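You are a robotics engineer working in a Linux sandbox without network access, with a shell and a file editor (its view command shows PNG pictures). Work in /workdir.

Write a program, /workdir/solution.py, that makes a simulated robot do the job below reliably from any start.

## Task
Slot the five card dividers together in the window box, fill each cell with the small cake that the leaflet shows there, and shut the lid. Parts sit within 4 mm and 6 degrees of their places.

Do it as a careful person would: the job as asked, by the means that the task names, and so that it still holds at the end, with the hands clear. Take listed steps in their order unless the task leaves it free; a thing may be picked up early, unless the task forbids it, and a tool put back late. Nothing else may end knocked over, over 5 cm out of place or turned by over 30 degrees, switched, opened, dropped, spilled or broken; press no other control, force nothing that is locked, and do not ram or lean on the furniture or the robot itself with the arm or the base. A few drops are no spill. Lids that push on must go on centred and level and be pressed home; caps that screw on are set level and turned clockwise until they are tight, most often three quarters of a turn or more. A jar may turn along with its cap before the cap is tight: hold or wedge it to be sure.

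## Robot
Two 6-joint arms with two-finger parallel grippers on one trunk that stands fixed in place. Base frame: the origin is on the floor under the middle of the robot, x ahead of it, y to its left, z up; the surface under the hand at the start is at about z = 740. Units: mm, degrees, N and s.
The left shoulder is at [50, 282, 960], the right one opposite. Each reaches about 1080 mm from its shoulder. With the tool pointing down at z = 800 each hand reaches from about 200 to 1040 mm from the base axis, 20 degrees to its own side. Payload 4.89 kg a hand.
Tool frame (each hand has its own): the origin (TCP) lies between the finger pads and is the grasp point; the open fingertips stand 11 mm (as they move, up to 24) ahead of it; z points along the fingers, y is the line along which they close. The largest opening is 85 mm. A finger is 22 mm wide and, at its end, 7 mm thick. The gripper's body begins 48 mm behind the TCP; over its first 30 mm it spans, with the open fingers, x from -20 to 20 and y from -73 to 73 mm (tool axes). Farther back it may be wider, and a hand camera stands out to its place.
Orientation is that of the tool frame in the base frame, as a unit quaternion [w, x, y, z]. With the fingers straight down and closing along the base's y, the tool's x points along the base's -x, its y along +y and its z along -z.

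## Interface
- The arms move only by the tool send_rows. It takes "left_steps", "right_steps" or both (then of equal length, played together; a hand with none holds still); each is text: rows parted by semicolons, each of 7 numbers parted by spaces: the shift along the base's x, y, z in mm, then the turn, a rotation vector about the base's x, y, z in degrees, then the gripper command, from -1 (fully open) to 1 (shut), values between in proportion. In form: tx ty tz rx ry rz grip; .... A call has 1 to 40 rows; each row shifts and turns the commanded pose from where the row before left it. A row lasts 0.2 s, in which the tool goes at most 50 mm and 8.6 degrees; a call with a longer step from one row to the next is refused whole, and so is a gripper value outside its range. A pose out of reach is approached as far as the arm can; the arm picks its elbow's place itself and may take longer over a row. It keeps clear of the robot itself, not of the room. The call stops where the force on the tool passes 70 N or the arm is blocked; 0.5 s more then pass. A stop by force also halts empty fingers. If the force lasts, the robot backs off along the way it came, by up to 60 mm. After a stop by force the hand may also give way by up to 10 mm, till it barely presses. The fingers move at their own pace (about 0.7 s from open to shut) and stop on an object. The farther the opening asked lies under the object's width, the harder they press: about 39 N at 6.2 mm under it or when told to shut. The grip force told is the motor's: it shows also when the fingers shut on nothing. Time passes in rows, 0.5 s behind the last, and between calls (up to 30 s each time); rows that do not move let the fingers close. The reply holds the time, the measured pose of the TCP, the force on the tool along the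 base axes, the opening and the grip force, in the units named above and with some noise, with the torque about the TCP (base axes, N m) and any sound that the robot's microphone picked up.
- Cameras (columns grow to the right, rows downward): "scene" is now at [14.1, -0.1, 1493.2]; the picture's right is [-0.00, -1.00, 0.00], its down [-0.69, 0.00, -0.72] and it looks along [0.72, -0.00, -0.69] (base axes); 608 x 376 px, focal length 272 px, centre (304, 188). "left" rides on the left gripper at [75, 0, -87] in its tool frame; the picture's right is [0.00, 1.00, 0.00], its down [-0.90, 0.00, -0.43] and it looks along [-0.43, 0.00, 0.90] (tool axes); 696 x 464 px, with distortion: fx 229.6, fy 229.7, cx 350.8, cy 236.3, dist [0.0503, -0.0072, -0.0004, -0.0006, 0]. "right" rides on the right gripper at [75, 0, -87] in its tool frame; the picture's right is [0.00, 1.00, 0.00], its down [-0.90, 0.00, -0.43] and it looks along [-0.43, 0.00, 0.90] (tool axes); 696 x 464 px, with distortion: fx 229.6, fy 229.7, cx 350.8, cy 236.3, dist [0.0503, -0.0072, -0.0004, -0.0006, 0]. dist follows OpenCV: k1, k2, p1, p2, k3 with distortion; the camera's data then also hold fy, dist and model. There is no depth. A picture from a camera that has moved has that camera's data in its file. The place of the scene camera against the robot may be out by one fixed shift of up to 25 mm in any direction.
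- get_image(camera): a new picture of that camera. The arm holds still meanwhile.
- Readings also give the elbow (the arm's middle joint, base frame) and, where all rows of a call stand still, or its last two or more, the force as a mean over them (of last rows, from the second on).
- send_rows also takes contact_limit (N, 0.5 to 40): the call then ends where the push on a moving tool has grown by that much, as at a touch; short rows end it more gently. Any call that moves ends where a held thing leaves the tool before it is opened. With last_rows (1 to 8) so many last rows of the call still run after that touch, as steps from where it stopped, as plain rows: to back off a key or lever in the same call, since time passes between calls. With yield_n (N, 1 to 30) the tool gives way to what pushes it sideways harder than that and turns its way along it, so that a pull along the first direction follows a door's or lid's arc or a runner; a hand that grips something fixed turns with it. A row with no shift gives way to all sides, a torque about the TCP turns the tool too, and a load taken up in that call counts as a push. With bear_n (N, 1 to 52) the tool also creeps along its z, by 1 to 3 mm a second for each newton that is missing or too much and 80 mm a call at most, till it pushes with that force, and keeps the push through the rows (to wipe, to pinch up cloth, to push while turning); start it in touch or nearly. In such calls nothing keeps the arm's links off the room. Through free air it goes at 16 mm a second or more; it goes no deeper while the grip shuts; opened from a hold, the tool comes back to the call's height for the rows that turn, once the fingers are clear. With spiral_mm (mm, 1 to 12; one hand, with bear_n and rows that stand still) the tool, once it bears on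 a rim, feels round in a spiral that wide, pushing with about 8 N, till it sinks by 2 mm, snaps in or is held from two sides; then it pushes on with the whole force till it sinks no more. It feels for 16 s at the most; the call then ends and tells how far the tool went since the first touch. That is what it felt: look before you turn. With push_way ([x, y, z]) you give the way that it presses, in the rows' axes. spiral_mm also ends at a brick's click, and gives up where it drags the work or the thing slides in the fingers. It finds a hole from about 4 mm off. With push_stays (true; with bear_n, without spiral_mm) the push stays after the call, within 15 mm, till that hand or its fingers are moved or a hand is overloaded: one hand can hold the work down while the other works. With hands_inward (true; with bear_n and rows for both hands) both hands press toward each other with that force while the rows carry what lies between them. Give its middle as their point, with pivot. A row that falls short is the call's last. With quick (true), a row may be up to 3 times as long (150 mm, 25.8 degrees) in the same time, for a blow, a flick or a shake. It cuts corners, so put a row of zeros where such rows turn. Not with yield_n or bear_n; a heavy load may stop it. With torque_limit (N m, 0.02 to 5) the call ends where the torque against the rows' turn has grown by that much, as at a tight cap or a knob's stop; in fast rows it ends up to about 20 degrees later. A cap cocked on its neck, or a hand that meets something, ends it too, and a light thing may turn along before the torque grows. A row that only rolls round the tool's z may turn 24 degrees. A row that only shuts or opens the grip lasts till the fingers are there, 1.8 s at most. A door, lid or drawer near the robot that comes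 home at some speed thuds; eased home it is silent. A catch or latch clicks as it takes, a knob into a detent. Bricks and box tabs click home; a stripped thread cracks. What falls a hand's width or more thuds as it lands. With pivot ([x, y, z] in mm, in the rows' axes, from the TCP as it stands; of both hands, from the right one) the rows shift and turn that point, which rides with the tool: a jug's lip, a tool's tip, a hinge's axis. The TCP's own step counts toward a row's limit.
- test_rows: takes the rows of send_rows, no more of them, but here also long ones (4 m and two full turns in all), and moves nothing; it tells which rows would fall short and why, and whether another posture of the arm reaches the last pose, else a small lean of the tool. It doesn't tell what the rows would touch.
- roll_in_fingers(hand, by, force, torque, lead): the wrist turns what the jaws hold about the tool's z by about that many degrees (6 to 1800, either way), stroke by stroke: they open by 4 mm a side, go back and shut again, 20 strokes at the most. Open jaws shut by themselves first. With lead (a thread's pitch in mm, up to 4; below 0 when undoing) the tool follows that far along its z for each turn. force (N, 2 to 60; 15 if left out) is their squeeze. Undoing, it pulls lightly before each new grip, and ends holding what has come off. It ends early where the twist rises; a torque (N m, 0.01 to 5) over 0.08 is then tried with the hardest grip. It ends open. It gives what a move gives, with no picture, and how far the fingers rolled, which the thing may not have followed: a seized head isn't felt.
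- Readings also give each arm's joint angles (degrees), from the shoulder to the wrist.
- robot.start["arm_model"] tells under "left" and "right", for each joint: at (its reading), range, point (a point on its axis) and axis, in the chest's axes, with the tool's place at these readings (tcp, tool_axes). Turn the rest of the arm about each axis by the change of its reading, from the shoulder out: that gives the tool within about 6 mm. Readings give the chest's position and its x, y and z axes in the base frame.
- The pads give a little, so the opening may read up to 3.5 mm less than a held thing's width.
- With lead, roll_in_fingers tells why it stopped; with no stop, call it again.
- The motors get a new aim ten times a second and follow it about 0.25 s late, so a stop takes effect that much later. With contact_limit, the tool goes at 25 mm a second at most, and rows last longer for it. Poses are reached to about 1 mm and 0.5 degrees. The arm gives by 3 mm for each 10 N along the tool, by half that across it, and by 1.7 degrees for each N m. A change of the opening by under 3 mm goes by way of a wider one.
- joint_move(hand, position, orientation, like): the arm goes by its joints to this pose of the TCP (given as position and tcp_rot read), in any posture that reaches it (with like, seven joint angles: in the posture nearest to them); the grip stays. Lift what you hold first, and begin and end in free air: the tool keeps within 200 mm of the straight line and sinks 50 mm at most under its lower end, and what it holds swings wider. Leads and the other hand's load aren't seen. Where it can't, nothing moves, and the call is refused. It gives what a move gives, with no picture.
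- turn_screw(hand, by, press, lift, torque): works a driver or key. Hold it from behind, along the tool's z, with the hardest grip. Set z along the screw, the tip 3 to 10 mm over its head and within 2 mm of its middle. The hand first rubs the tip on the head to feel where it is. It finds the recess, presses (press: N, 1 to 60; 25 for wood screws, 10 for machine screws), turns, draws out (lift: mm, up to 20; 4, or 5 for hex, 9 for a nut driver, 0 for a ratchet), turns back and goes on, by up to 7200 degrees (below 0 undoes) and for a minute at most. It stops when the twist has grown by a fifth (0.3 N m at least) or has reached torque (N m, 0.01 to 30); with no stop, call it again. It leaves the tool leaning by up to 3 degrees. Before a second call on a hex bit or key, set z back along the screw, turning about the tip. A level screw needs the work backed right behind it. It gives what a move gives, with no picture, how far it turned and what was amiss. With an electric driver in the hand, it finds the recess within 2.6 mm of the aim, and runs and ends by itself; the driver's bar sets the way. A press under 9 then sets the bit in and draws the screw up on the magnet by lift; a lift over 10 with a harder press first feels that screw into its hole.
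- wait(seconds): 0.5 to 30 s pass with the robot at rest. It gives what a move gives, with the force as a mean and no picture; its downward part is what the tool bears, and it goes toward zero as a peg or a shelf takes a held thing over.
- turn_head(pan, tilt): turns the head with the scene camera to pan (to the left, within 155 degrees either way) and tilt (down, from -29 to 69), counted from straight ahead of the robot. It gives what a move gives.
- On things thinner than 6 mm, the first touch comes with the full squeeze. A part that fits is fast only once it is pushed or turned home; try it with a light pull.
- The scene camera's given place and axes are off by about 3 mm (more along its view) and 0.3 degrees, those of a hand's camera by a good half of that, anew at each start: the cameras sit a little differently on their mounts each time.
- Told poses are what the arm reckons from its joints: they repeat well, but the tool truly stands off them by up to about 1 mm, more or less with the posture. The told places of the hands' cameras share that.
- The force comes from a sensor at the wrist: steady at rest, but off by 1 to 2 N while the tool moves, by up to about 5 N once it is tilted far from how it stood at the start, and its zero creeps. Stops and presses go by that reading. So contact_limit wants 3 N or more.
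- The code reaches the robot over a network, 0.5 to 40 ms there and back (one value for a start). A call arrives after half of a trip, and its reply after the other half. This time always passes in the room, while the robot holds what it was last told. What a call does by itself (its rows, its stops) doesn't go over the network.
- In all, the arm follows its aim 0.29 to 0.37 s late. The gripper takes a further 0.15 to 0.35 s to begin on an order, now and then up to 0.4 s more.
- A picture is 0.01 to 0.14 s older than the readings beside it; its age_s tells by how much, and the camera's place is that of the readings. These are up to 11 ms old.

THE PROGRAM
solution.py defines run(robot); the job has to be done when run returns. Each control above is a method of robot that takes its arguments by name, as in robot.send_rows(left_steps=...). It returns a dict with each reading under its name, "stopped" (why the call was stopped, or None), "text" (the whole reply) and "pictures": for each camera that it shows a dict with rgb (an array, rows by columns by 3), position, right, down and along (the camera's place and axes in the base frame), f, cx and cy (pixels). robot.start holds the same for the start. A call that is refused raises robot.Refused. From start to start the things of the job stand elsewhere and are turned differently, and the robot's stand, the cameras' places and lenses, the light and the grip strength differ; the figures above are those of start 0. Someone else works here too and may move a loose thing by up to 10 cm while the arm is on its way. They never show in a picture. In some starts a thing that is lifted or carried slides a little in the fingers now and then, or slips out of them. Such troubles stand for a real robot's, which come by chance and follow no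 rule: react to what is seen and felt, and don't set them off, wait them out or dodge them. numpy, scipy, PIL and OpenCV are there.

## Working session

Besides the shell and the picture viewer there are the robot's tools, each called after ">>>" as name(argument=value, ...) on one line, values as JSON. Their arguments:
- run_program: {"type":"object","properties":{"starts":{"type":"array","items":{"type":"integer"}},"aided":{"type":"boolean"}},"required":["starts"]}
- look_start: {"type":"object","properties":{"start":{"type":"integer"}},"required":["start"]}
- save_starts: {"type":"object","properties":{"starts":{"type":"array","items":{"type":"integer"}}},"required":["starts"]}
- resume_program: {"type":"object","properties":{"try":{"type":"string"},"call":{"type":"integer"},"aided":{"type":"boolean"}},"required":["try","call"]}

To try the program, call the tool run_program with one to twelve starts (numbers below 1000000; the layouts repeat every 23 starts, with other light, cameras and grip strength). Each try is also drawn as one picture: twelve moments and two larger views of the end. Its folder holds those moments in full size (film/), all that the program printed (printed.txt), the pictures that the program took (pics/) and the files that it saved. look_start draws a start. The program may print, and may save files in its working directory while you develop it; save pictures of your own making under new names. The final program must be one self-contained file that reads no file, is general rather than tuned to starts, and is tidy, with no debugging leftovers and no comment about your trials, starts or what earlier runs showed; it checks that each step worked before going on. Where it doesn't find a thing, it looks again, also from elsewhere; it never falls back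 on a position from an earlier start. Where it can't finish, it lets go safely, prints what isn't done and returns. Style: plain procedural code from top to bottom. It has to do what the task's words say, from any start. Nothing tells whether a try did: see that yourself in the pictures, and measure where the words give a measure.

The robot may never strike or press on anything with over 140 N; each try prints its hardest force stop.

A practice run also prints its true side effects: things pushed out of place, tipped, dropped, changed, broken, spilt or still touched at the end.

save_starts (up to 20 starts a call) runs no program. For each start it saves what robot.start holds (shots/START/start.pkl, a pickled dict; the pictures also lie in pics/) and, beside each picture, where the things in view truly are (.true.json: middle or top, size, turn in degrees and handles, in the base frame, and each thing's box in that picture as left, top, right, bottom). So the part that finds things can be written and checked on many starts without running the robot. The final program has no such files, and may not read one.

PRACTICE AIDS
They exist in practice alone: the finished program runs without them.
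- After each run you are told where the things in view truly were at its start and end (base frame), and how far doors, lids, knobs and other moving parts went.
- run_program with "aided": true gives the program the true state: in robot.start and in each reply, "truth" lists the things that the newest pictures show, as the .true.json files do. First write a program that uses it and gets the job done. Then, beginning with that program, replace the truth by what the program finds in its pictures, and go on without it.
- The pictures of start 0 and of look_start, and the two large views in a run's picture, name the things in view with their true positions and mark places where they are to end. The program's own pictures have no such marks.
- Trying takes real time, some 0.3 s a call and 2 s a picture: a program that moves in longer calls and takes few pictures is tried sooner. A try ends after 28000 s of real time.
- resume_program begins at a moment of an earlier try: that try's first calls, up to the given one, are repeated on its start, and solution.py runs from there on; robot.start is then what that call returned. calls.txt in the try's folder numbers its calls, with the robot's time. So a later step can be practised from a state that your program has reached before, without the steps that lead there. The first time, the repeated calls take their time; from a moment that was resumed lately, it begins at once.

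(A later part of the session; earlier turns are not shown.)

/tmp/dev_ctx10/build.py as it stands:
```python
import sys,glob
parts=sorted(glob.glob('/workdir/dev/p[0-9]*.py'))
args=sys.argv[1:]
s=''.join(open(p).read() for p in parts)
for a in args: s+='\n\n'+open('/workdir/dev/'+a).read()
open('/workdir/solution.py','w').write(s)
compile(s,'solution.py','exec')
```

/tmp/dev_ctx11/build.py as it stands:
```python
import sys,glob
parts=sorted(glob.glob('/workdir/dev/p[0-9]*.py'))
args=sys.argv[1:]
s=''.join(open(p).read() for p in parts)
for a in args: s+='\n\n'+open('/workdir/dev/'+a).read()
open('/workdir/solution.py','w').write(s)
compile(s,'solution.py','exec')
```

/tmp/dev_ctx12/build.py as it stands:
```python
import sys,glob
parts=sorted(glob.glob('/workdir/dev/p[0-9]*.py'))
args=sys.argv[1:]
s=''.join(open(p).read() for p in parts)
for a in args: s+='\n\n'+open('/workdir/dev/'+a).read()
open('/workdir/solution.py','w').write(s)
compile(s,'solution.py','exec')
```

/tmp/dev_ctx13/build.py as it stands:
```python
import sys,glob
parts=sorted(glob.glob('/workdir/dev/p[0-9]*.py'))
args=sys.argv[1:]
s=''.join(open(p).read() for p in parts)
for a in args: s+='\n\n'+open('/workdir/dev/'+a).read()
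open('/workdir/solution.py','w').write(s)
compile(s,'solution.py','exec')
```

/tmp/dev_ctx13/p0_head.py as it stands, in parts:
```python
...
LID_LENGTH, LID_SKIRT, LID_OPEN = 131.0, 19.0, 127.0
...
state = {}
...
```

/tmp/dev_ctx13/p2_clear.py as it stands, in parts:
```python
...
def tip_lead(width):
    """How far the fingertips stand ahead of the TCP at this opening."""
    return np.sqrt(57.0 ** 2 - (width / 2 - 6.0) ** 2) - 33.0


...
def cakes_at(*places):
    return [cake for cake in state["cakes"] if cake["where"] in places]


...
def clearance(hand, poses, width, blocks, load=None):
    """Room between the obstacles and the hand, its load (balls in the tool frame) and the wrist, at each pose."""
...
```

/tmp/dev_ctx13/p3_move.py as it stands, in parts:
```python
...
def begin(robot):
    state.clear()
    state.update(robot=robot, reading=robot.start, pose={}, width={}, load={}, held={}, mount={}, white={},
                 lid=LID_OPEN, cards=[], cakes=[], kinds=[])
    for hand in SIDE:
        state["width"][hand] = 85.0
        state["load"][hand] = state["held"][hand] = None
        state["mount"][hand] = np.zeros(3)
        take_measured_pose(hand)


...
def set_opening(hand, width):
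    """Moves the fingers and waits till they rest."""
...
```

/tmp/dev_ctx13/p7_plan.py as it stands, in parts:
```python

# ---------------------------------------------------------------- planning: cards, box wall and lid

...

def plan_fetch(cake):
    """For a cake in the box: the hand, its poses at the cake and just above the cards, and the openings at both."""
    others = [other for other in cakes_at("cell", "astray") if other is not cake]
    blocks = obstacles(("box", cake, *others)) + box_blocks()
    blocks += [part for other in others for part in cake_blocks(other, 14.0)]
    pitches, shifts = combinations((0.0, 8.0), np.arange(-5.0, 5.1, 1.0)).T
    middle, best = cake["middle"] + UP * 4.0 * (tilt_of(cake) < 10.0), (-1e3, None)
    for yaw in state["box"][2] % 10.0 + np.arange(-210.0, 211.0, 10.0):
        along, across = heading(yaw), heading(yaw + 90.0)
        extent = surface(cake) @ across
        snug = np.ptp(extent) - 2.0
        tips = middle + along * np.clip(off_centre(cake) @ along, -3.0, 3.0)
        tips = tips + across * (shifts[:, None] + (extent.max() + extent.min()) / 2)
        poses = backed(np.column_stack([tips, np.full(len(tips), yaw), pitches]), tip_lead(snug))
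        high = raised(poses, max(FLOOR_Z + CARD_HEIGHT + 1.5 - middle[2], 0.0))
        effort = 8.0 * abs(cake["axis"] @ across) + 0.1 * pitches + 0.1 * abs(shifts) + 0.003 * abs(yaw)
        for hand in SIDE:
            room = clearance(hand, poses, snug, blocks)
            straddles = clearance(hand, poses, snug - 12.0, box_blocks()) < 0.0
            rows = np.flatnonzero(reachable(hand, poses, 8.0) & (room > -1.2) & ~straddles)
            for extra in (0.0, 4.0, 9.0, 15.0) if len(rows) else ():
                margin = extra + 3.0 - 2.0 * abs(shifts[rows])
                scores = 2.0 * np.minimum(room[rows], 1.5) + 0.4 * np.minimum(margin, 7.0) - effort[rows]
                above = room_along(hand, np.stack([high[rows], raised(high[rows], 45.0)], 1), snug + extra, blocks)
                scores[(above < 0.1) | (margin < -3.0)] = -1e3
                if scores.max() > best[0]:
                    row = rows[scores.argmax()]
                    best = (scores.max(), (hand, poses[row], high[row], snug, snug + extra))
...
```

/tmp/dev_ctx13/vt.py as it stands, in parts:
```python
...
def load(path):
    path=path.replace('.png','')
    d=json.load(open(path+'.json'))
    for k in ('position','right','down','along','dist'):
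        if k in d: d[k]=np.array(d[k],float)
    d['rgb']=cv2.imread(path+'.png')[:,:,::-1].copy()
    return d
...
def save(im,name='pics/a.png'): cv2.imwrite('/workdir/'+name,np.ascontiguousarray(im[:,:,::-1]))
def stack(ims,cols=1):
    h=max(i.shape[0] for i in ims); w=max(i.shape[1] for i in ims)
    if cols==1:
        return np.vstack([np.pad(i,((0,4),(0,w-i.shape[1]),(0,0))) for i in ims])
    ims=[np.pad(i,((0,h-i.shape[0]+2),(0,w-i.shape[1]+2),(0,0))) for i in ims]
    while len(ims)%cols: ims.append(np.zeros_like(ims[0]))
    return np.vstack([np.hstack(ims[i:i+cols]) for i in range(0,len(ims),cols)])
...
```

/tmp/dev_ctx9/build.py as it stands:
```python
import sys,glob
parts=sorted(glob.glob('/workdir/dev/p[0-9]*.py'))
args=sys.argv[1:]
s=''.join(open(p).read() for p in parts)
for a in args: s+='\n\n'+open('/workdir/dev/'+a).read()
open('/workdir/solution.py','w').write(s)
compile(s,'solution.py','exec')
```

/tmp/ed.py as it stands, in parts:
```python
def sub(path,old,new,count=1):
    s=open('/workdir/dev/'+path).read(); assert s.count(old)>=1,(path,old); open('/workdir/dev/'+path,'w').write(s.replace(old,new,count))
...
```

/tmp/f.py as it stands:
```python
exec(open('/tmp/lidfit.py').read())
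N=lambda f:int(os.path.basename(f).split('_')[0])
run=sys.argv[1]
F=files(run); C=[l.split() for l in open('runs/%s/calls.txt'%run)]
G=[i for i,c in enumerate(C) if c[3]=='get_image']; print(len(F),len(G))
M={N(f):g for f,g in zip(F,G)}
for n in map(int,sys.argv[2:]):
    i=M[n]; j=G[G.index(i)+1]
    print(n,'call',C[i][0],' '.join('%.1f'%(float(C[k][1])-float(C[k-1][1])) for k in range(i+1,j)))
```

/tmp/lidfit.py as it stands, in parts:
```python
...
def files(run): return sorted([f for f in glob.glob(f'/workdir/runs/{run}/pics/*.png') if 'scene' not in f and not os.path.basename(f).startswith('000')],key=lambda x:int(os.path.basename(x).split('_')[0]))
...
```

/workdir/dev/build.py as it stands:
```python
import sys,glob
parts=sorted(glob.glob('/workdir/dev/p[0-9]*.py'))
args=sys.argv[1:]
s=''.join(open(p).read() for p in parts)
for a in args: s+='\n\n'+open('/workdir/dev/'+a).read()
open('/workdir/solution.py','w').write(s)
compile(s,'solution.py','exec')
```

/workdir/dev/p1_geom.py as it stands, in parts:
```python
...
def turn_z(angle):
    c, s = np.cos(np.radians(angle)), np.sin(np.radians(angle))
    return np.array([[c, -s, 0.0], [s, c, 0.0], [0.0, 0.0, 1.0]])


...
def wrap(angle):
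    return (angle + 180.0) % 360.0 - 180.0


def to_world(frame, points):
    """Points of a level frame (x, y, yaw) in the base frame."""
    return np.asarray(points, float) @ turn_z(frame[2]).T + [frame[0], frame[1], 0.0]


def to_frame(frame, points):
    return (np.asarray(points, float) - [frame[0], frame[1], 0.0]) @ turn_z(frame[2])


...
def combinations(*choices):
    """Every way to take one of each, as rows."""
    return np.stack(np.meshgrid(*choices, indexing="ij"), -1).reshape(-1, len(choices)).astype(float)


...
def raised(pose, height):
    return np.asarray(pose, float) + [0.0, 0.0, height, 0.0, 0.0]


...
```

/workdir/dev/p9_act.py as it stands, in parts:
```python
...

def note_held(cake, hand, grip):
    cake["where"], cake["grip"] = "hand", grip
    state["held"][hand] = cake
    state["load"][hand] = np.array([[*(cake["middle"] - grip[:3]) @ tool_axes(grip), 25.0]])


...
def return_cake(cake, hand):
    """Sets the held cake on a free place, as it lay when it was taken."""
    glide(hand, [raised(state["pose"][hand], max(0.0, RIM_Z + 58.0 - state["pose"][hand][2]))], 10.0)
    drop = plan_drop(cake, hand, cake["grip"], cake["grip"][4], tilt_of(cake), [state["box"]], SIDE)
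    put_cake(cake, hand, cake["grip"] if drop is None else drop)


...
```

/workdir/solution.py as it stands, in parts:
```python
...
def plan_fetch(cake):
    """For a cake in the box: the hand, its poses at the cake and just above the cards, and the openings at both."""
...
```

```bash
cd /workdir; cat > /tmp/g.py <<'EOF'
import sys,re,os; sys.path.insert(0,'/workdir/dev')
from off import *
out=[]
for r in sorted(os.listdir('/workdir/runs')):
    p='/workdir/runs/%s/'%r
    if not (os.path.exists(p+'data.pkl') and os.path.exists(p+'log.txt')): continue
    L=open(p+'log.txt').read().split('\n')
    if not any('fetch_stray' in l for l in L): continue
    D=pickle.load(open(p+'data.pkl','rb'))
    for d in D:
        if d['tag'][-1]!='fetch_stray': continue
        s=pickle.loads(d['state']); st=[c for c in s['cakes'] if c['where']=='astray']
        if not st: continue
        c=min(st,key=lambda c:np.linalg.norm(c['middle'][:2]-d['pose'][:2])); b=s['box']
        nxt=min([e['n'] for e in D if e['n']>d['n']]+[1e9])
        seg=[l for l in L if l[:4].strip().isdigit() and d['n']<=int(l[:4])<nxt]
        print(r,d['n'],c['kind'],to_frame(b,c['middle']),c['axis']@turn_z(b[2]),'yaw %.0f'%((d['pose'][3]-b[2])%180),'sink',[l.split()[-1] for l in seg if '= sink' in l],'OK' if any('return_cake' in l for l in seg) else '--')
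        out.append((r,d['n'],d['state']))
pickle.dump(out,open('/tmp/fetches.pkl','wb'))
EOF
python3 /tmp/g.py
```

```text
033_start141 1023 chocolate [ 67.87  27.66 776.65] [-0.02 -0.98  0.2 ] yaw 83 sink [] --
033_start141 1143 chocolate [ 68.42  27.58 776.44] [-0.02 -0.98  0.21] yaw 83 sink [] --
033_start141 1263 steamed [-127.87   19.21  776.62] [ 0.04 -1.    0.08] yaw 173 sink [] --
033_start141 1312 chocolate [ 53.57 -40.22 776.55] [-0.96  0.2   0.19] yaw 83 sink [] --
033_start141 1419 chocolate [ 69.69  27.34 776.55] [-0.04 -0.98  0.21] yaw 83 sink [] --
033_start141 1546 chocolate [ 70.16  27.36 776.86] [-0.05 -0.98  0.21] yaw 83 sink [] --
033_start141 1679 chocolate [ 71.12  27.42 776.44] [-0.06 -0.98  0.2 ] yaw 83 sink [] --
033_start141 1734 chocolate [ 55.37 -39.93 776.46] [-0.96  0.18  0.19] yaw 83 sink [] --
033_start141 1779 steamed [-127.62   19.22  775.98] [ 0.02 -1.    0.01] yaw 8 sink [] --
033_start141 1901 chocolate [ 57.35 -39.95 776.38] [-0.98  0.14  0.15] yaw 82 sink [] --
033_start141 1955 steamed [-124.99   18.9   775.54] [ 0.14 -0.99  0.04] yaw 7 sink [] --
034_start141 1024 chocolate [ 53.36 -40.42 775.5 ] [-0.95  0.22  0.2 ] yaw 83 sink [] --
034_start141 1071 chocolate [ 54.   -39.82 775.5 ] [-0.97  0.15  0.17] yaw 83 sink [] --
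034_start141 1176 steamed [-127.42   28.63  775.5 ] [ 0.03 -0.97  0.23] yaw 135 sink [] --
036_start141 1023 chocolate [ 53.45 -40.3  775.5 ] [-0.96  0.22  0.19] yaw 80 sink ['0.48'] --
036_start141 1083 chocolate [ 67.72  27.86 775.5 ] [-0.   -0.98  0.21] yaw 90 sink ['1.88'] --
036_start141 1229 steamed [-120.71   26.34  775.5 ] [ 0.03 -0.97  0.25] yaw 0 sink ['3.48'] --
037_start165 455 coconut [ 10.04 -24.5  775.5 ] [ 0.01 -0.96  0.28] yaw 0 sink ['6.68'] --
037_start168 646 sesame [-49.92 -33.37 775.5 ] [-0.92  0.37  0.13] yaw 50 sink ['7.52'] --
037_start168 805 sesame [-61.54 -30.62 775.5 ] [-0.89  0.43  0.14] yaw 60 sink ['0.98'] --
037_start168 955 sesame [-58.86 -34.5  775.5 ] [-0.81  0.48 -0.34] yaw 60 sink ['-2.00'] --
037_start168 1094 sesame [-59.22 -34.3  775.5 ] [-0.79  0.51 -0.34] yaw 60 sink ['-2.00'] --
037_start168 1313 sesame [-59.32 -35.15 775.5 ] [-0.82  0.47 -0.33] yaw 50 sink ['0.68'] --
037_start168 1581 sesame [-60.03 -35.92 775.5 ] [-0.71  0.62 -0.32] yaw 50 sink ['-2.00'] --
037_start168 1721 sesame [-60.27 -37.38 775.5 ] [-0.71  0.63 -0.32] yaw 50 sink ['-2.00'] --
037_start174 368 sesame [-50.29 -38.22 775.5 ] [0.05 0.98 0.17] yaw 90 sink ['1.88'] --
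039_start168 1059 sesame [-52.1 -34.4 775.5] [-0.93  0.36  0.11] yaw 140 sink ['2.94', '0.40'] --
059_start203 588 chocolate [ 59.93 -33.02 775.5 ] [-0.03 -0.99  0.16] yaw 130 sink ['5.09'] --
059_start203 642 chocolate [ 62.66 -31.28 775.5 ] [-0.05 -0.98  0.17] yaw 50 sink ['1.65', '-1.20'] OK
059_start203 959 chocolate [-108.93   13.68  798.04] [0.21 0.57 0.79] yaw 70 sink ['-1.26'] OK
```

```bash
cd /workdir; cat > /tmp/h.py <<'EOF'
import sys,re,os; sys.path.insert(0,'/workdir/dev')
from off import *
import off,inspect as I
src=open('/workdir/dev/p7_plan.py').read(); src=src[src.index('def plan_fetch'):src.index('# ------',src.index('def plan_fetch'))]
def variant(lift,corner,thr):
    s=src.replace('room = clearance(hand, poses, snug, blocks)','room = clearance(hand, raised(poses, %f), snug, blocks, %s)'%(lift,'combinations((-10.5, 10.5), (-snug / 2 - 6.5, snug / 2 + 6.5), [tip_lead(snug) - 0.5], [0.5])' if corner else 'None')).replace('room > -1.2','room > %f'%thr)
    g=dict(vars(off)); exec(s,g); return g['plan_fetch']
V=[variant(0,False,-1.2),variant(2.5,False,-1.2),variant(2.5,True,-1.2),variant(2.5,True,-2.1)]
Fs=pickle.load(open('/tmp/fetches.pkl','rb'))
def show(c):
    b=state['box']; res=[]
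    for f in V:
        p=f(c); res.append('%22s'%(None if p is None else 'y%3.0f p%.0f s%.1f w%.0f'%((p[1][3]-b[2])%180,p[1][4],p[3],p[4]-p[3])))
    print('%-9s'%c['kind'],to_frame(b,c['middle']),c['axis']@turn_z(b[2]),*res,flush=True)
for r,n,s in [Fs[i] for i in (0,2,3,13,16,17,18,19,20,25,26,27,28,29)]:
    state.clear(); state.update(pickle.loads(s)); [c.setdefault('rack',c['frame']) for c in state['cards']]
    for c in cakes_at('astray'): show(c)
state.clear(); state.update(pickle.loads(Fs[27][2])); b=state['box']; c=cakes_at('astray')[0]
for m,a in (((59.9,-21.7,775.5),(0.05,-0.99,0.16)),((59.9,-31,775.5),(0.0,0.99,0.16)),((55,-31,775.5),(-0.99,0,0.16)),((60,-29,775.5),(-0.99,0,0.16)),((60,-31,775.5),(-0.7,0.7,0.16)),((60,-31,773.5),(0,0,1.))):
    c['middle']=to_world(b,m); c['axis']=turn_z(b[2])@a; show(c)
EOF
python3 /tmp/h.py
```

```text
steamed   [-127.95   19.34  776.13] [ 0.04 -1.    0.08]                   None                   None                   None                   None
chocolate [ 53.36 -40.47 776.4 ] [-0.96  0.2   0.2 ]       y120 p0 s43.4 w9       y120 p0 s43.4 w9       y 80 p0 s40.5 w4       y 80 p0 s40.5 w4
chocolate [ 67.87  27.66 776.65] [-0.02 -0.98  0.2 ]      y 80 p0 s41.4 w15      y 90 p8 s41.1 w15      y130 p0 s42.8 w15      y 90 p0 s41.1 w15
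steamed   [-127.87   19.21  776.62] [ 0.04 -1.    0.08]                   None                   None                   None                   None
chocolate [ 53.49 -40.46 776.07] [-0.96  0.22  0.2 ]       y120 p0 s43.3 w9       y120 p0 s43.3 w9       y 80 p0 s40.5 w4       y 80 p0 s40.5 w4
chocolate [ 69.64  27.5  776.56] [-0.04 -0.98  0.2 ]       y 40 p0 s43.4 w9       y 40 p0 s43.4 w9       y  0 p0 s40.5 w0      y 90 p0 s41.2 w15
chocolate [ 53.57 -40.22 776.55] [-0.96  0.2   0.19]       y120 p0 s43.5 w9       y120 p0 s43.5 w9       y 80 p0 s40.3 w4       y 80 p0 s40.3 w4
chocolate [ 69.7   27.41 776.32] [-0.04 -0.98  0.21]       y 40 p0 s43.4 w9       y 40 p0 s43.4 w9       y  0 p0 s40.7 w0      y 90 p0 s41.2 w15
steamed   [-127.42   28.63  775.5 ] [ 0.03 -0.97  0.23]       y140 p0 s43.5 w4       y140 p0 s43.5 w4       y140 p0 s43.5 w4       y140 p0 s43.5 w4
steamed   [-120.71   26.34  775.5 ] [ 0.03 -0.97  0.25]       y130 p0 s43.1 w4       y130 p0 s43.1 w4       y130 p0 s43.1 w4       y130 p0 s43.1 w4
coconut   [ 10.04 -24.5  775.5 ] [ 0.01 -0.96  0.28]      y 60 p0 s43.3 w15      y 60 p0 s43.3 w15                   None      y 90 p8 s40.8 w15
sesame    [-49.92 -33.37 775.5 ] [-0.92  0.37  0.13]       y150 p0 s41.4 w0       y150 p8 s41.4 w0       y150 p8 s41.4 w0       y150 p8 s41.4 w0
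sesame    [-61.54 -30.62 775.5 ] [-0.89  0.43  0.14]       y140 p8 s41.2 w4       y140 p8 s41.2 w4       y140 p8 s41.2 w4       y140 p8 s41.2 w4
sesame    [-58.86 -34.5  775.5 ] [-0.81  0.48 -0.34]       y130 p0 s41.9 w4       y130 p0 s41.9 w4       y130 p0 s41.9 w4       y130 p0 s41.9 w4
sesame    [-50.29 -38.22 775.5 ] [0.05 0.98 0.17]                   None      y 90 p0 s41.1 w15                   None      y 90 p0 s41.1 w15
sesame    [-52.1 -34.4 775.5] [-0.93  0.36  0.11]       y140 p8 s42.1 w0       y150 p8 s41.4 w0       y150 p8 s41.4 w0       y140 p8 s42.1 w4
chocolate [ 59.93 -33.02 775.5 ] [-0.03 -0.99  0.16]       y130 p0 s42.6 w4       y 90 p0 s41.1 w4       y 90 p0 s41.1 w4       y 90 p0 s41.1 w4
chocolate [ 62.66 -31.28 775.5 ] [-0.05 -0.98  0.17]       y 50 p0 s43.0 w4       y 90 p0 s41.3 w9       y 90 p0 s41.3 w9       y 90 p0 s41.3 w9
steamed   [-123.68   35.12  775.5 ] [-0.54  0.81  0.22]       y130 p8 s41.4 w4       y130 p8 s41.4 w4       y130 p8 s41.4 w4       y130 p8 s41.4 w4
chocolate [-108.93   13.68  798.04] [0.21 0.57 0.79]       y 70 p0 s41.0 w4       y 70 p0 s41.0 w4       y 70 p0 s41.0 w4       y 70 p0 s41.0 w4
chocolate [ 59.9 -21.7 775.5] [ 0.05 -0.99  0.16]      y120 p0 s43.1 w15       y 90 p0 s41.2 w4       y 90 p0 s41.2 w4       y 90 p0 s41.2 w4
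chocolate [ 59.9 -31.  775.5] [0.   0.99 0.16]      y 50 p0 s42.8 w15       y 90 p0 s41.0 w4       y 90 p0 s41.0 w4       y 90 p0 s41.0 w4
chocolate [ 55.  -31.  775.5] [-0.99  0.    0.16]       y 40 p0 s42.9 w4       y 40 p0 s42.9 w4       y 40 p8 s42.9 w4       y 40 p8 s42.9 w4
chocolate [ 60.  -29.  775.5] [-0.99  0.    0.16]       y 40 p0 s42.9 w4       y 40 p0 s42.9 w4       y 40 p8 s42.9 w4       y 40 p8 s42.9 w4
chocolate [ 60.  -31.  775.5] [-0.7   0.7   0.16]       y130 p0 s41.1 w9       y130 p0 s41.1 w9       y130 p0 s41.1 w9       y130 p0 s41.1 w9
chocolate [ 60.  -31.  773.5] [0. 0. 1.]       y 40 p0 s41.0 w4       y 50 p0 s41.0 w4       y 40 p0 s41.0 w4       y 40 p0 s41.0 w4
```

```bash
cd /workdir; python3 - <<'EOF'
import sys; sys.path.insert(0,'/tmp')
from ed import *
sub('p7_plan.py','room = clearance(hand, poses, snug, blocks)','room = clearance(hand, raised(poses, 2.5), snug, blocks)')
sub('p7_plan.py','''0.1 * abs(shifts) + 0.003 * abs(yaw)
''','''0.1 * abs(shifts) + 0.003 * abs(yaw)
        effort += 2.5 * sum(abs(wrap(2.0 * (yaw - missed))) < 10.0 for missed in state["missed"])
''')
sub('p3_move.py','lid=LID_OPEN, cards=[], cakes=[], kinds=[])','lid=LID_OPEN, cards=[], cakes=[], kinds=[], missed=[])')
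sub('p9_act.py','''            note_held(cake, hand, grip)
            return_cake(cake, hand)
            return True
        set_opening(hand, snug)
''','''            state["missed"] = []
            note_held(cake, hand, grip)
            return_cake(cake, hand)
            return True
        set_opening(hand, snug)
    state["missed"].append(high[3])
''')
EOF
cat > /tmp/e.py <<'EOF'
exec(open('/tmp/lidfit.py').read())
N=lambda f:int(os.path.basename(f).split('_')[0])
F={N(f):f for f in files('064_start254')}
ims=[]
for n in map(int,sys.argv[1:]):
    im=cv2.imread(F[n])[20:300,110:590,::-1].copy(); cv2.putText(im,str(n),(5,20),0,0.7,(255,255,0),2); ims.append(im)
save(stack(ims,3))
EOF
python3 /tmp/e.py 1503 1506 1551 1590 1596 1675 1687 1715 1748; python3 /tmp/f.py 064_start254 1420 1515 1563 1599 1684 1687 1724
```

```text
435 435
1420 call 1352 2.7 0.9 0.9 0.9 0.8 0.9 0.9 0.9 0.8 1.3 0.9 2.3 0.8
1515 call 1446 10.2 1.3 1.8 2.7 1.3 1.5 3.6 1.3 2.7 6.7 1.4 1.5 1.3 1.2 2.7 2.1 1.5 1.4 3.9 5.1 1.3 2.6 2.1 1.5 1.5 4.8 3.9 0.9
1563 call 1493 1.5 3.9 1.7 0.9 1.1 1.0 1.4 0.9 0.9 0.9 1.6 0.9 1.1 1.9 1.2 1.9 1.3 1.7 3.4 0.9
1599 call 1529 4.7 1.3 3.7 0.8
1684 call 1613 15.1 0.9
1687 call 1616 1.5 3.9 1.0 0.9 1.1 1.1 1.5 0.8 0.9 0.9 1.6 0.9 1.1 3.5 1.3 1.8 1.7 1.7 4.3 0.9
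1724 call 1652 7.2 4.6 1.3 1.9 2.9 1.2 1.5 4.7 1.1 4.2 1.2 2.7 3.5 1.4 1.5 4.5 0.9
```

View /workdir/pics/a.png

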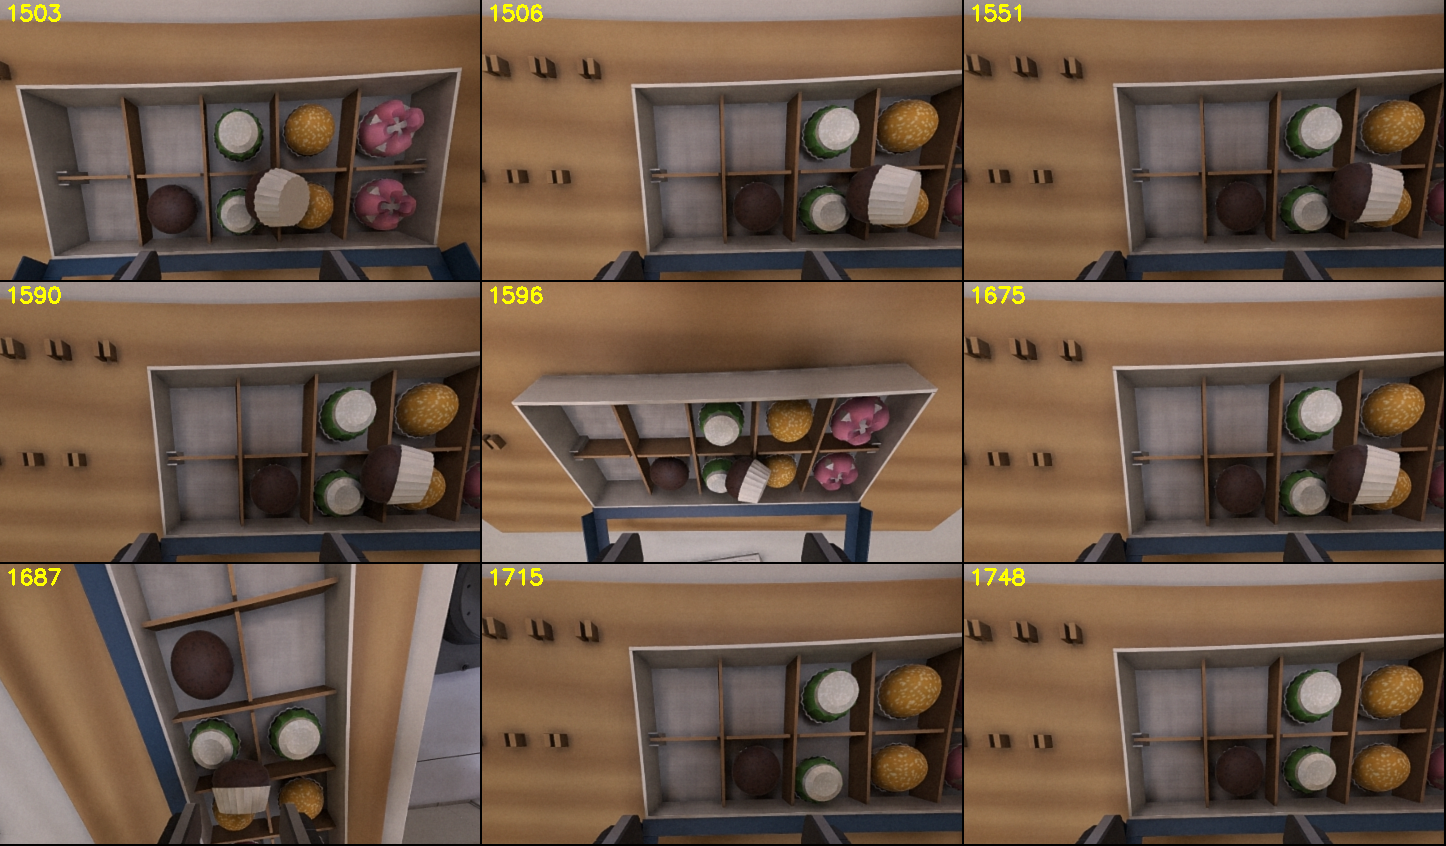

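```bash
cd /workdir && python3 dev/build.py && awk 'length>120' solution.py | head && wc solution.py && python3 -c "import ast;ast.parse(open('solution.py').read())" && diff /tmp/solution_064.py solution.py; python3 -m pyflakes solution.py 2>/dev/null | head
```

```text
  2371  14830 116406 solution.py
326c326
<                  lid=LID_OPEN, cards=[], cakes=[], kinds=[])
---
>                  lid=LID_OPEN, cards=[], cakes=[], kinds=[], missed=[])
814a815,833
> def fit_lid(views, angle):
>     """The box's frame from the dark frame of a lid at about this angle, and how well that shows (0 to 1).
> 
>     A lid looks alike on a box that is turned half round, so the heading nearer to the noted one is taken.
>     """
>     square = np.vstack([combinations(np.linspace(-1, 1, 14), (-1, 1)), combinations((-1, 1), np.linspace(-1, 1, 8))])
>     rings = square * (np.array([BOX_X + 2.0, BOX_Y + 2.0]) - np.reshape((2.0, 7.0, 12.0, 17.0, 22.0), (-1, 1, 1)))
> 
>     def score(fit):
>         points = to_world(fit[:3], lid_point(rings[..., 0], rings[..., 1] + BOX_Y, 0.0, fit[3]))
>         return share(views, "lid", points).mean(1) @ (1, 1, 1, -2, -1) / 3.0
> 
>     guess = guess_box(views, angle)
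>     if abs(wrap(guess[2] - state["box"][2])) > 90.0:
>         guess[2] += 180.0
>     fit = climb(score, (*guess, angle), (4.0, 4.0, 1.5, 5.0), 3)
>     return fit[:3], score(fit)
> 
> 
816c835
<     """The box's frame from its rim, with the lid as noted or as it may have been knocked; or None."""
---
>     """The box's frame from its rim, with the lid as noted or as it may have been knocked, or from its lid; or None."""
825c844,847
<     return best[0]
---
>     if best[1] > 0.22 or "box" not in state:
>         return best[0]
>     box, quality = max((fit_lid(views, angle) for angle in np.arange(0.0, 51.0, 10.0)), key=lambda fit: fit[1])
>     return box if quality > 0.45 else best[0]
1461a1484
>         effort += 2.5 * sum(abs(wrap(2.0 * (yaw - missed))) < 10.0 for missed in state["missed"])
1463c1486
<             room = clearance(hand, poses, snug, blocks)
---
>             room = clearance(hand, raised(poses, 2.5), snug, blocks)
2196a2220
>             state["missed"] = []
2200a2225
>     state["missed"].append(high[3])
2261c2286,2291
<         state["lid"] = lid_angle(views_of(to_world(state["box"], (0, -40.0, RIM_Z)), 270.0, 3))
---
>         views = views_of(to_world(state["box"], (0, -40.0, RIM_Z)), 270.0, 3)
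>         box = find_box(views)
>         if box is None:
>             raise Trouble("the box is not to be seen")
>         note_box(box)
>         state["lid"] = lid_angle(views)
2287,2288c2317
<     if state["lid"] < 90.0 and len(cakes_at("cell")) == len(CELLS):
<         return
---
>     shutting = state["lid"] < 90.0 and len(cakes_at("cell")) == len(CELLS)
2289a2319,2320
>     if shutting and state["lid"] < 90.0:
>         return
```

```bash
cd /workdir && cat /tmp/h.py; cat dev/ends.py; ls
```

```text
import sys,re,os; sys.path.insert(0,'/workdir/dev')
from off import *
import off,inspect as I
src=open('/workdir/dev/p7_plan.py').read(); src=src[src.index('def plan_fetch'):src.index('# ------',src.index('def plan_fetch'))]
def variant(lift,corner,thr):
    s=src.replace('room = clearance(hand, poses, snug, blocks)','room = clearance(hand, raised(poses, %f), snug, blocks, %s)'%(lift,'combinations((-10.5, 10.5), (-snug / 2 - 6.5, snug / 2 + 6.5), [tip_lead(snug) - 0.5], [0.5])' if corner else 'None')).replace('room > -1.2','room > %f'%thr)
    g=dict(vars(off)); exec(s,g); return g['plan_fetch']
V=[variant(0,False,-1.2),variant(2.5,False,-1.2),variant(2.5,True,-1.2),variant(2.5,True,-2.1)]
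Fs=pickle.load(open('/tmp/fetches.pkl','rb'))
def show(c):
    b=state['box']; res=[]
    for f in V:
        p=f(c); res.append('%22s'%(None if p is None else 'y%3.0f p%.0f s%.1f w%.0f'%((p[1][3]-b[2])%180,p[1][4],p[3],p[4]-p[3])))
    print('%-9s'%c['kind'],to_frame(b,c['middle']),c['axis']@turn_z(b[2]),*res,flush=True)
for r,n,s in [Fs[i] for i in (0,2,3,13,16,17,18,19,20,25,26,27,28,29)]:
    state.clear(); state.update(pickle.loads(s)); [c.setdefault('rack',c['frame']) for c in state['cards']]
    for c in cakes_at('astray'): show(c)
state.clear(); state.update(pickle.loads(Fs[27][2])); b=state['box']; c=cakes_at('astray')[0]
for m,a in (((59.9,-21.7,775.5),(0.05,-0.99,0.16)),((59.9,-31,775.5),(0.0,0.99,0.16)),((55,-31,775.5),(-0.99,0,0.16)),((60,-29,775.5),(-0.99,0,0.16)),((60,-31,775.5),(-0.7,0.7,0.16)),((60,-31,773.5),(0,0,1.))):
    c['middle']=to_world(b,m); c['axis']=turn_z(b[2])@a; show(c)
# montage of the last-but-one hand picture of each try of a run
import sys,glob,os
sys.path.insert(0,'/workdir/dev')
from vt import *
ims=[]
for d in sorted(glob.glob('/workdir/runs/%s_*'%sys.argv[1])):
    F=sorted([f for f in glob.glob(d+'/pics/*.png') if 'scene' not in f],key=lambda x:int(os.path.basename(x).split('_')[0]))
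    im=load(F[-2])['rgb'][70:290,150:550].copy()
    cv2.putText(im,d.split('start')[1],(4,18),0,0.6,(255,255,0),2); ims.append(im)
save(stack(ims,3))
dev
pics
runs
shots
solution.py
start0
```

```bash
cd /workdir && cat > /tmp/h2.py <<'E'
import sys; sys.path.insert(0,'/workdir/dev')
from off import *
Fs=pickle.load(open('/tmp/fetches.pkl','rb'))
for r,n,s in [Fs[i] for i in (0,13,27)]:
    state.clear(); state.update(pickle.loads(s)); [c.setdefault('rack',c['frame']) for c in state['cards']]
    state['missed']=[]
    for c in cakes_at('astray'):
        for k in range(2):
            p=plan_fetch(c)
            print(r,n,None if p is None else (p[0],np.round(p[1],1),p[3],p[4]))
            if p is not None: state['missed'].append(p[1][3])
E
timeout 300 python3 /tmp/h2.py; sed -n 2180,2230p solution.py; cp solution.py /tmp/solution_067.py
```

```text
033_start141 1023 None
033_start141 1023 None
033_start141 1023 ('left', array([747.9, -43.4, 798.2,   7.2,   0. ]), np.float64(43.38943300335538), np.float64(52.38943300335538))
033_start141 1023 ('left', array([746.5, -42.3, 798.6, -32.8,   0. ]), np.float64(40.53793497171814), np.float64(44.53793497171814))
033_start141 1023 ('left', array([801.2, -75.2, 798.5, -22.8,   8. ]), np.float64(41.09180642478809), np.float64(56.09180642478809))
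033_start141 1023 ('left', array([803.8, -76.8, 798.5,  17.2,   0. ]), np.float64(42.80965819706505), np.float64(57.80965819706505))
034_start141 1176 ('left', array([877.8,  94.4, 797.3,  27.1,   0. ]), np.float64(43.47047335454549), np.float64(47.47047335454549))
034_start141 1176 ('left', array([874.4,  92. , 797.1,  17.1,   8. ]), np.float64(43.072441434726244), np.float64(47.072441434726244))
059_start203 588 ('left', array([729.8,  33.3, 797.6,   7.3,   0. ]), np.float64(41.145197962895935), np.float64(45.145197962895935))
059_start203 588 ('left', array([729.8,  33.3, 797.6,   7.3,   0. ]), np.float64(41.145197962895935), np.float64(45.145197962895935))
# ---------------------------------------------------------------- setting the box right, and the lid

def centre_cake(cake):
    """Draws a cake to the middle of its cell with the shut fingers resting lightly on its top."""
    way, points = off_centre(cake), surface(cake)
    rolling = np.cross(cake["axis"], UP)
    way += rolling * (way @ rolling)
    way *= 1.0 + 1.0 / max(np.linalg.norm(way), 2.0)
    top = cake["middle"][2] + points[np.hypot(*points[:, :2].T) < 12.0, 2].max(initial=CAKE_HEIGHT / 2)
    frames = [(*place[:2], state["box"][2]) for place in (cake["middle"], cake["middle"] + way)]
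    hand, (start, goal) = fingers_in_box(frames, top - 3.0, (0.0,), 0.0)
    travel(hand, raised(start, 45.0), 0.0)
    glide(hand, [raised(start, 10.0)], 12.0)
    feel(hand, start, 4.0, 1.0)
    start[2] = goal[2] = max(start[2], state["pose"][hand][2] - 2.5)
    glide(hand, [start, goal], 1.0)
    glide(hand, [raised(goal, 8.0)], 2.0)
    glide(hand, [raised(goal, 45.0)], 12.0)


def fetch_stray(cake):
    """Takes a cake that lies amiss out of the box and sets it on the table. Tells whether it came."""
    plan = plan_fetch(cake)
    if plan is None:
        return False
    hand, grip, high, snug, wide = plan
    noted = cake["middle"]
    travel(hand, raised(high, 45.0), wide, (cake,))
    follow_box([look(hand)])
    grip, high = (pose + np.append(cake["middle"] - noted, (0.0, 0.0)) for pose in (grip, high))
    glide(hand, [raised(high, 45.0), raised(high, 16.0)], 10.0)
    feel(hand, high, 4.0, 1.0)
    set_opening(hand, snug)
    widths = np.arange(snug - 1.5, 34.9, -1.5)
    for first in range(min(3, len(widths))):
        if sink(hand, grip, high[2] - grip[2], 4.0, 1.0, 3.0) > 5.0:
            break
        grip = state["pose"][hand]
        lift = between([grip, raised(grip, 14.0)], 3.0)[1:]
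        if close_on_cake(hand, widths[first:first + 3], snug) and not play(hand, lift) and holds(hand):
            state["missed"] = []
            note_held(cake, hand, grip)
            return_cake(cake, hand)
            return True
        set_opening(hand, snug)
    state["missed"].append(high[3])
    glide(hand, [raised(state["pose"][hand], 14.0)], 3.0)
    glide(hand, [raised(high, 45.0)], 10.0)
    return False
```

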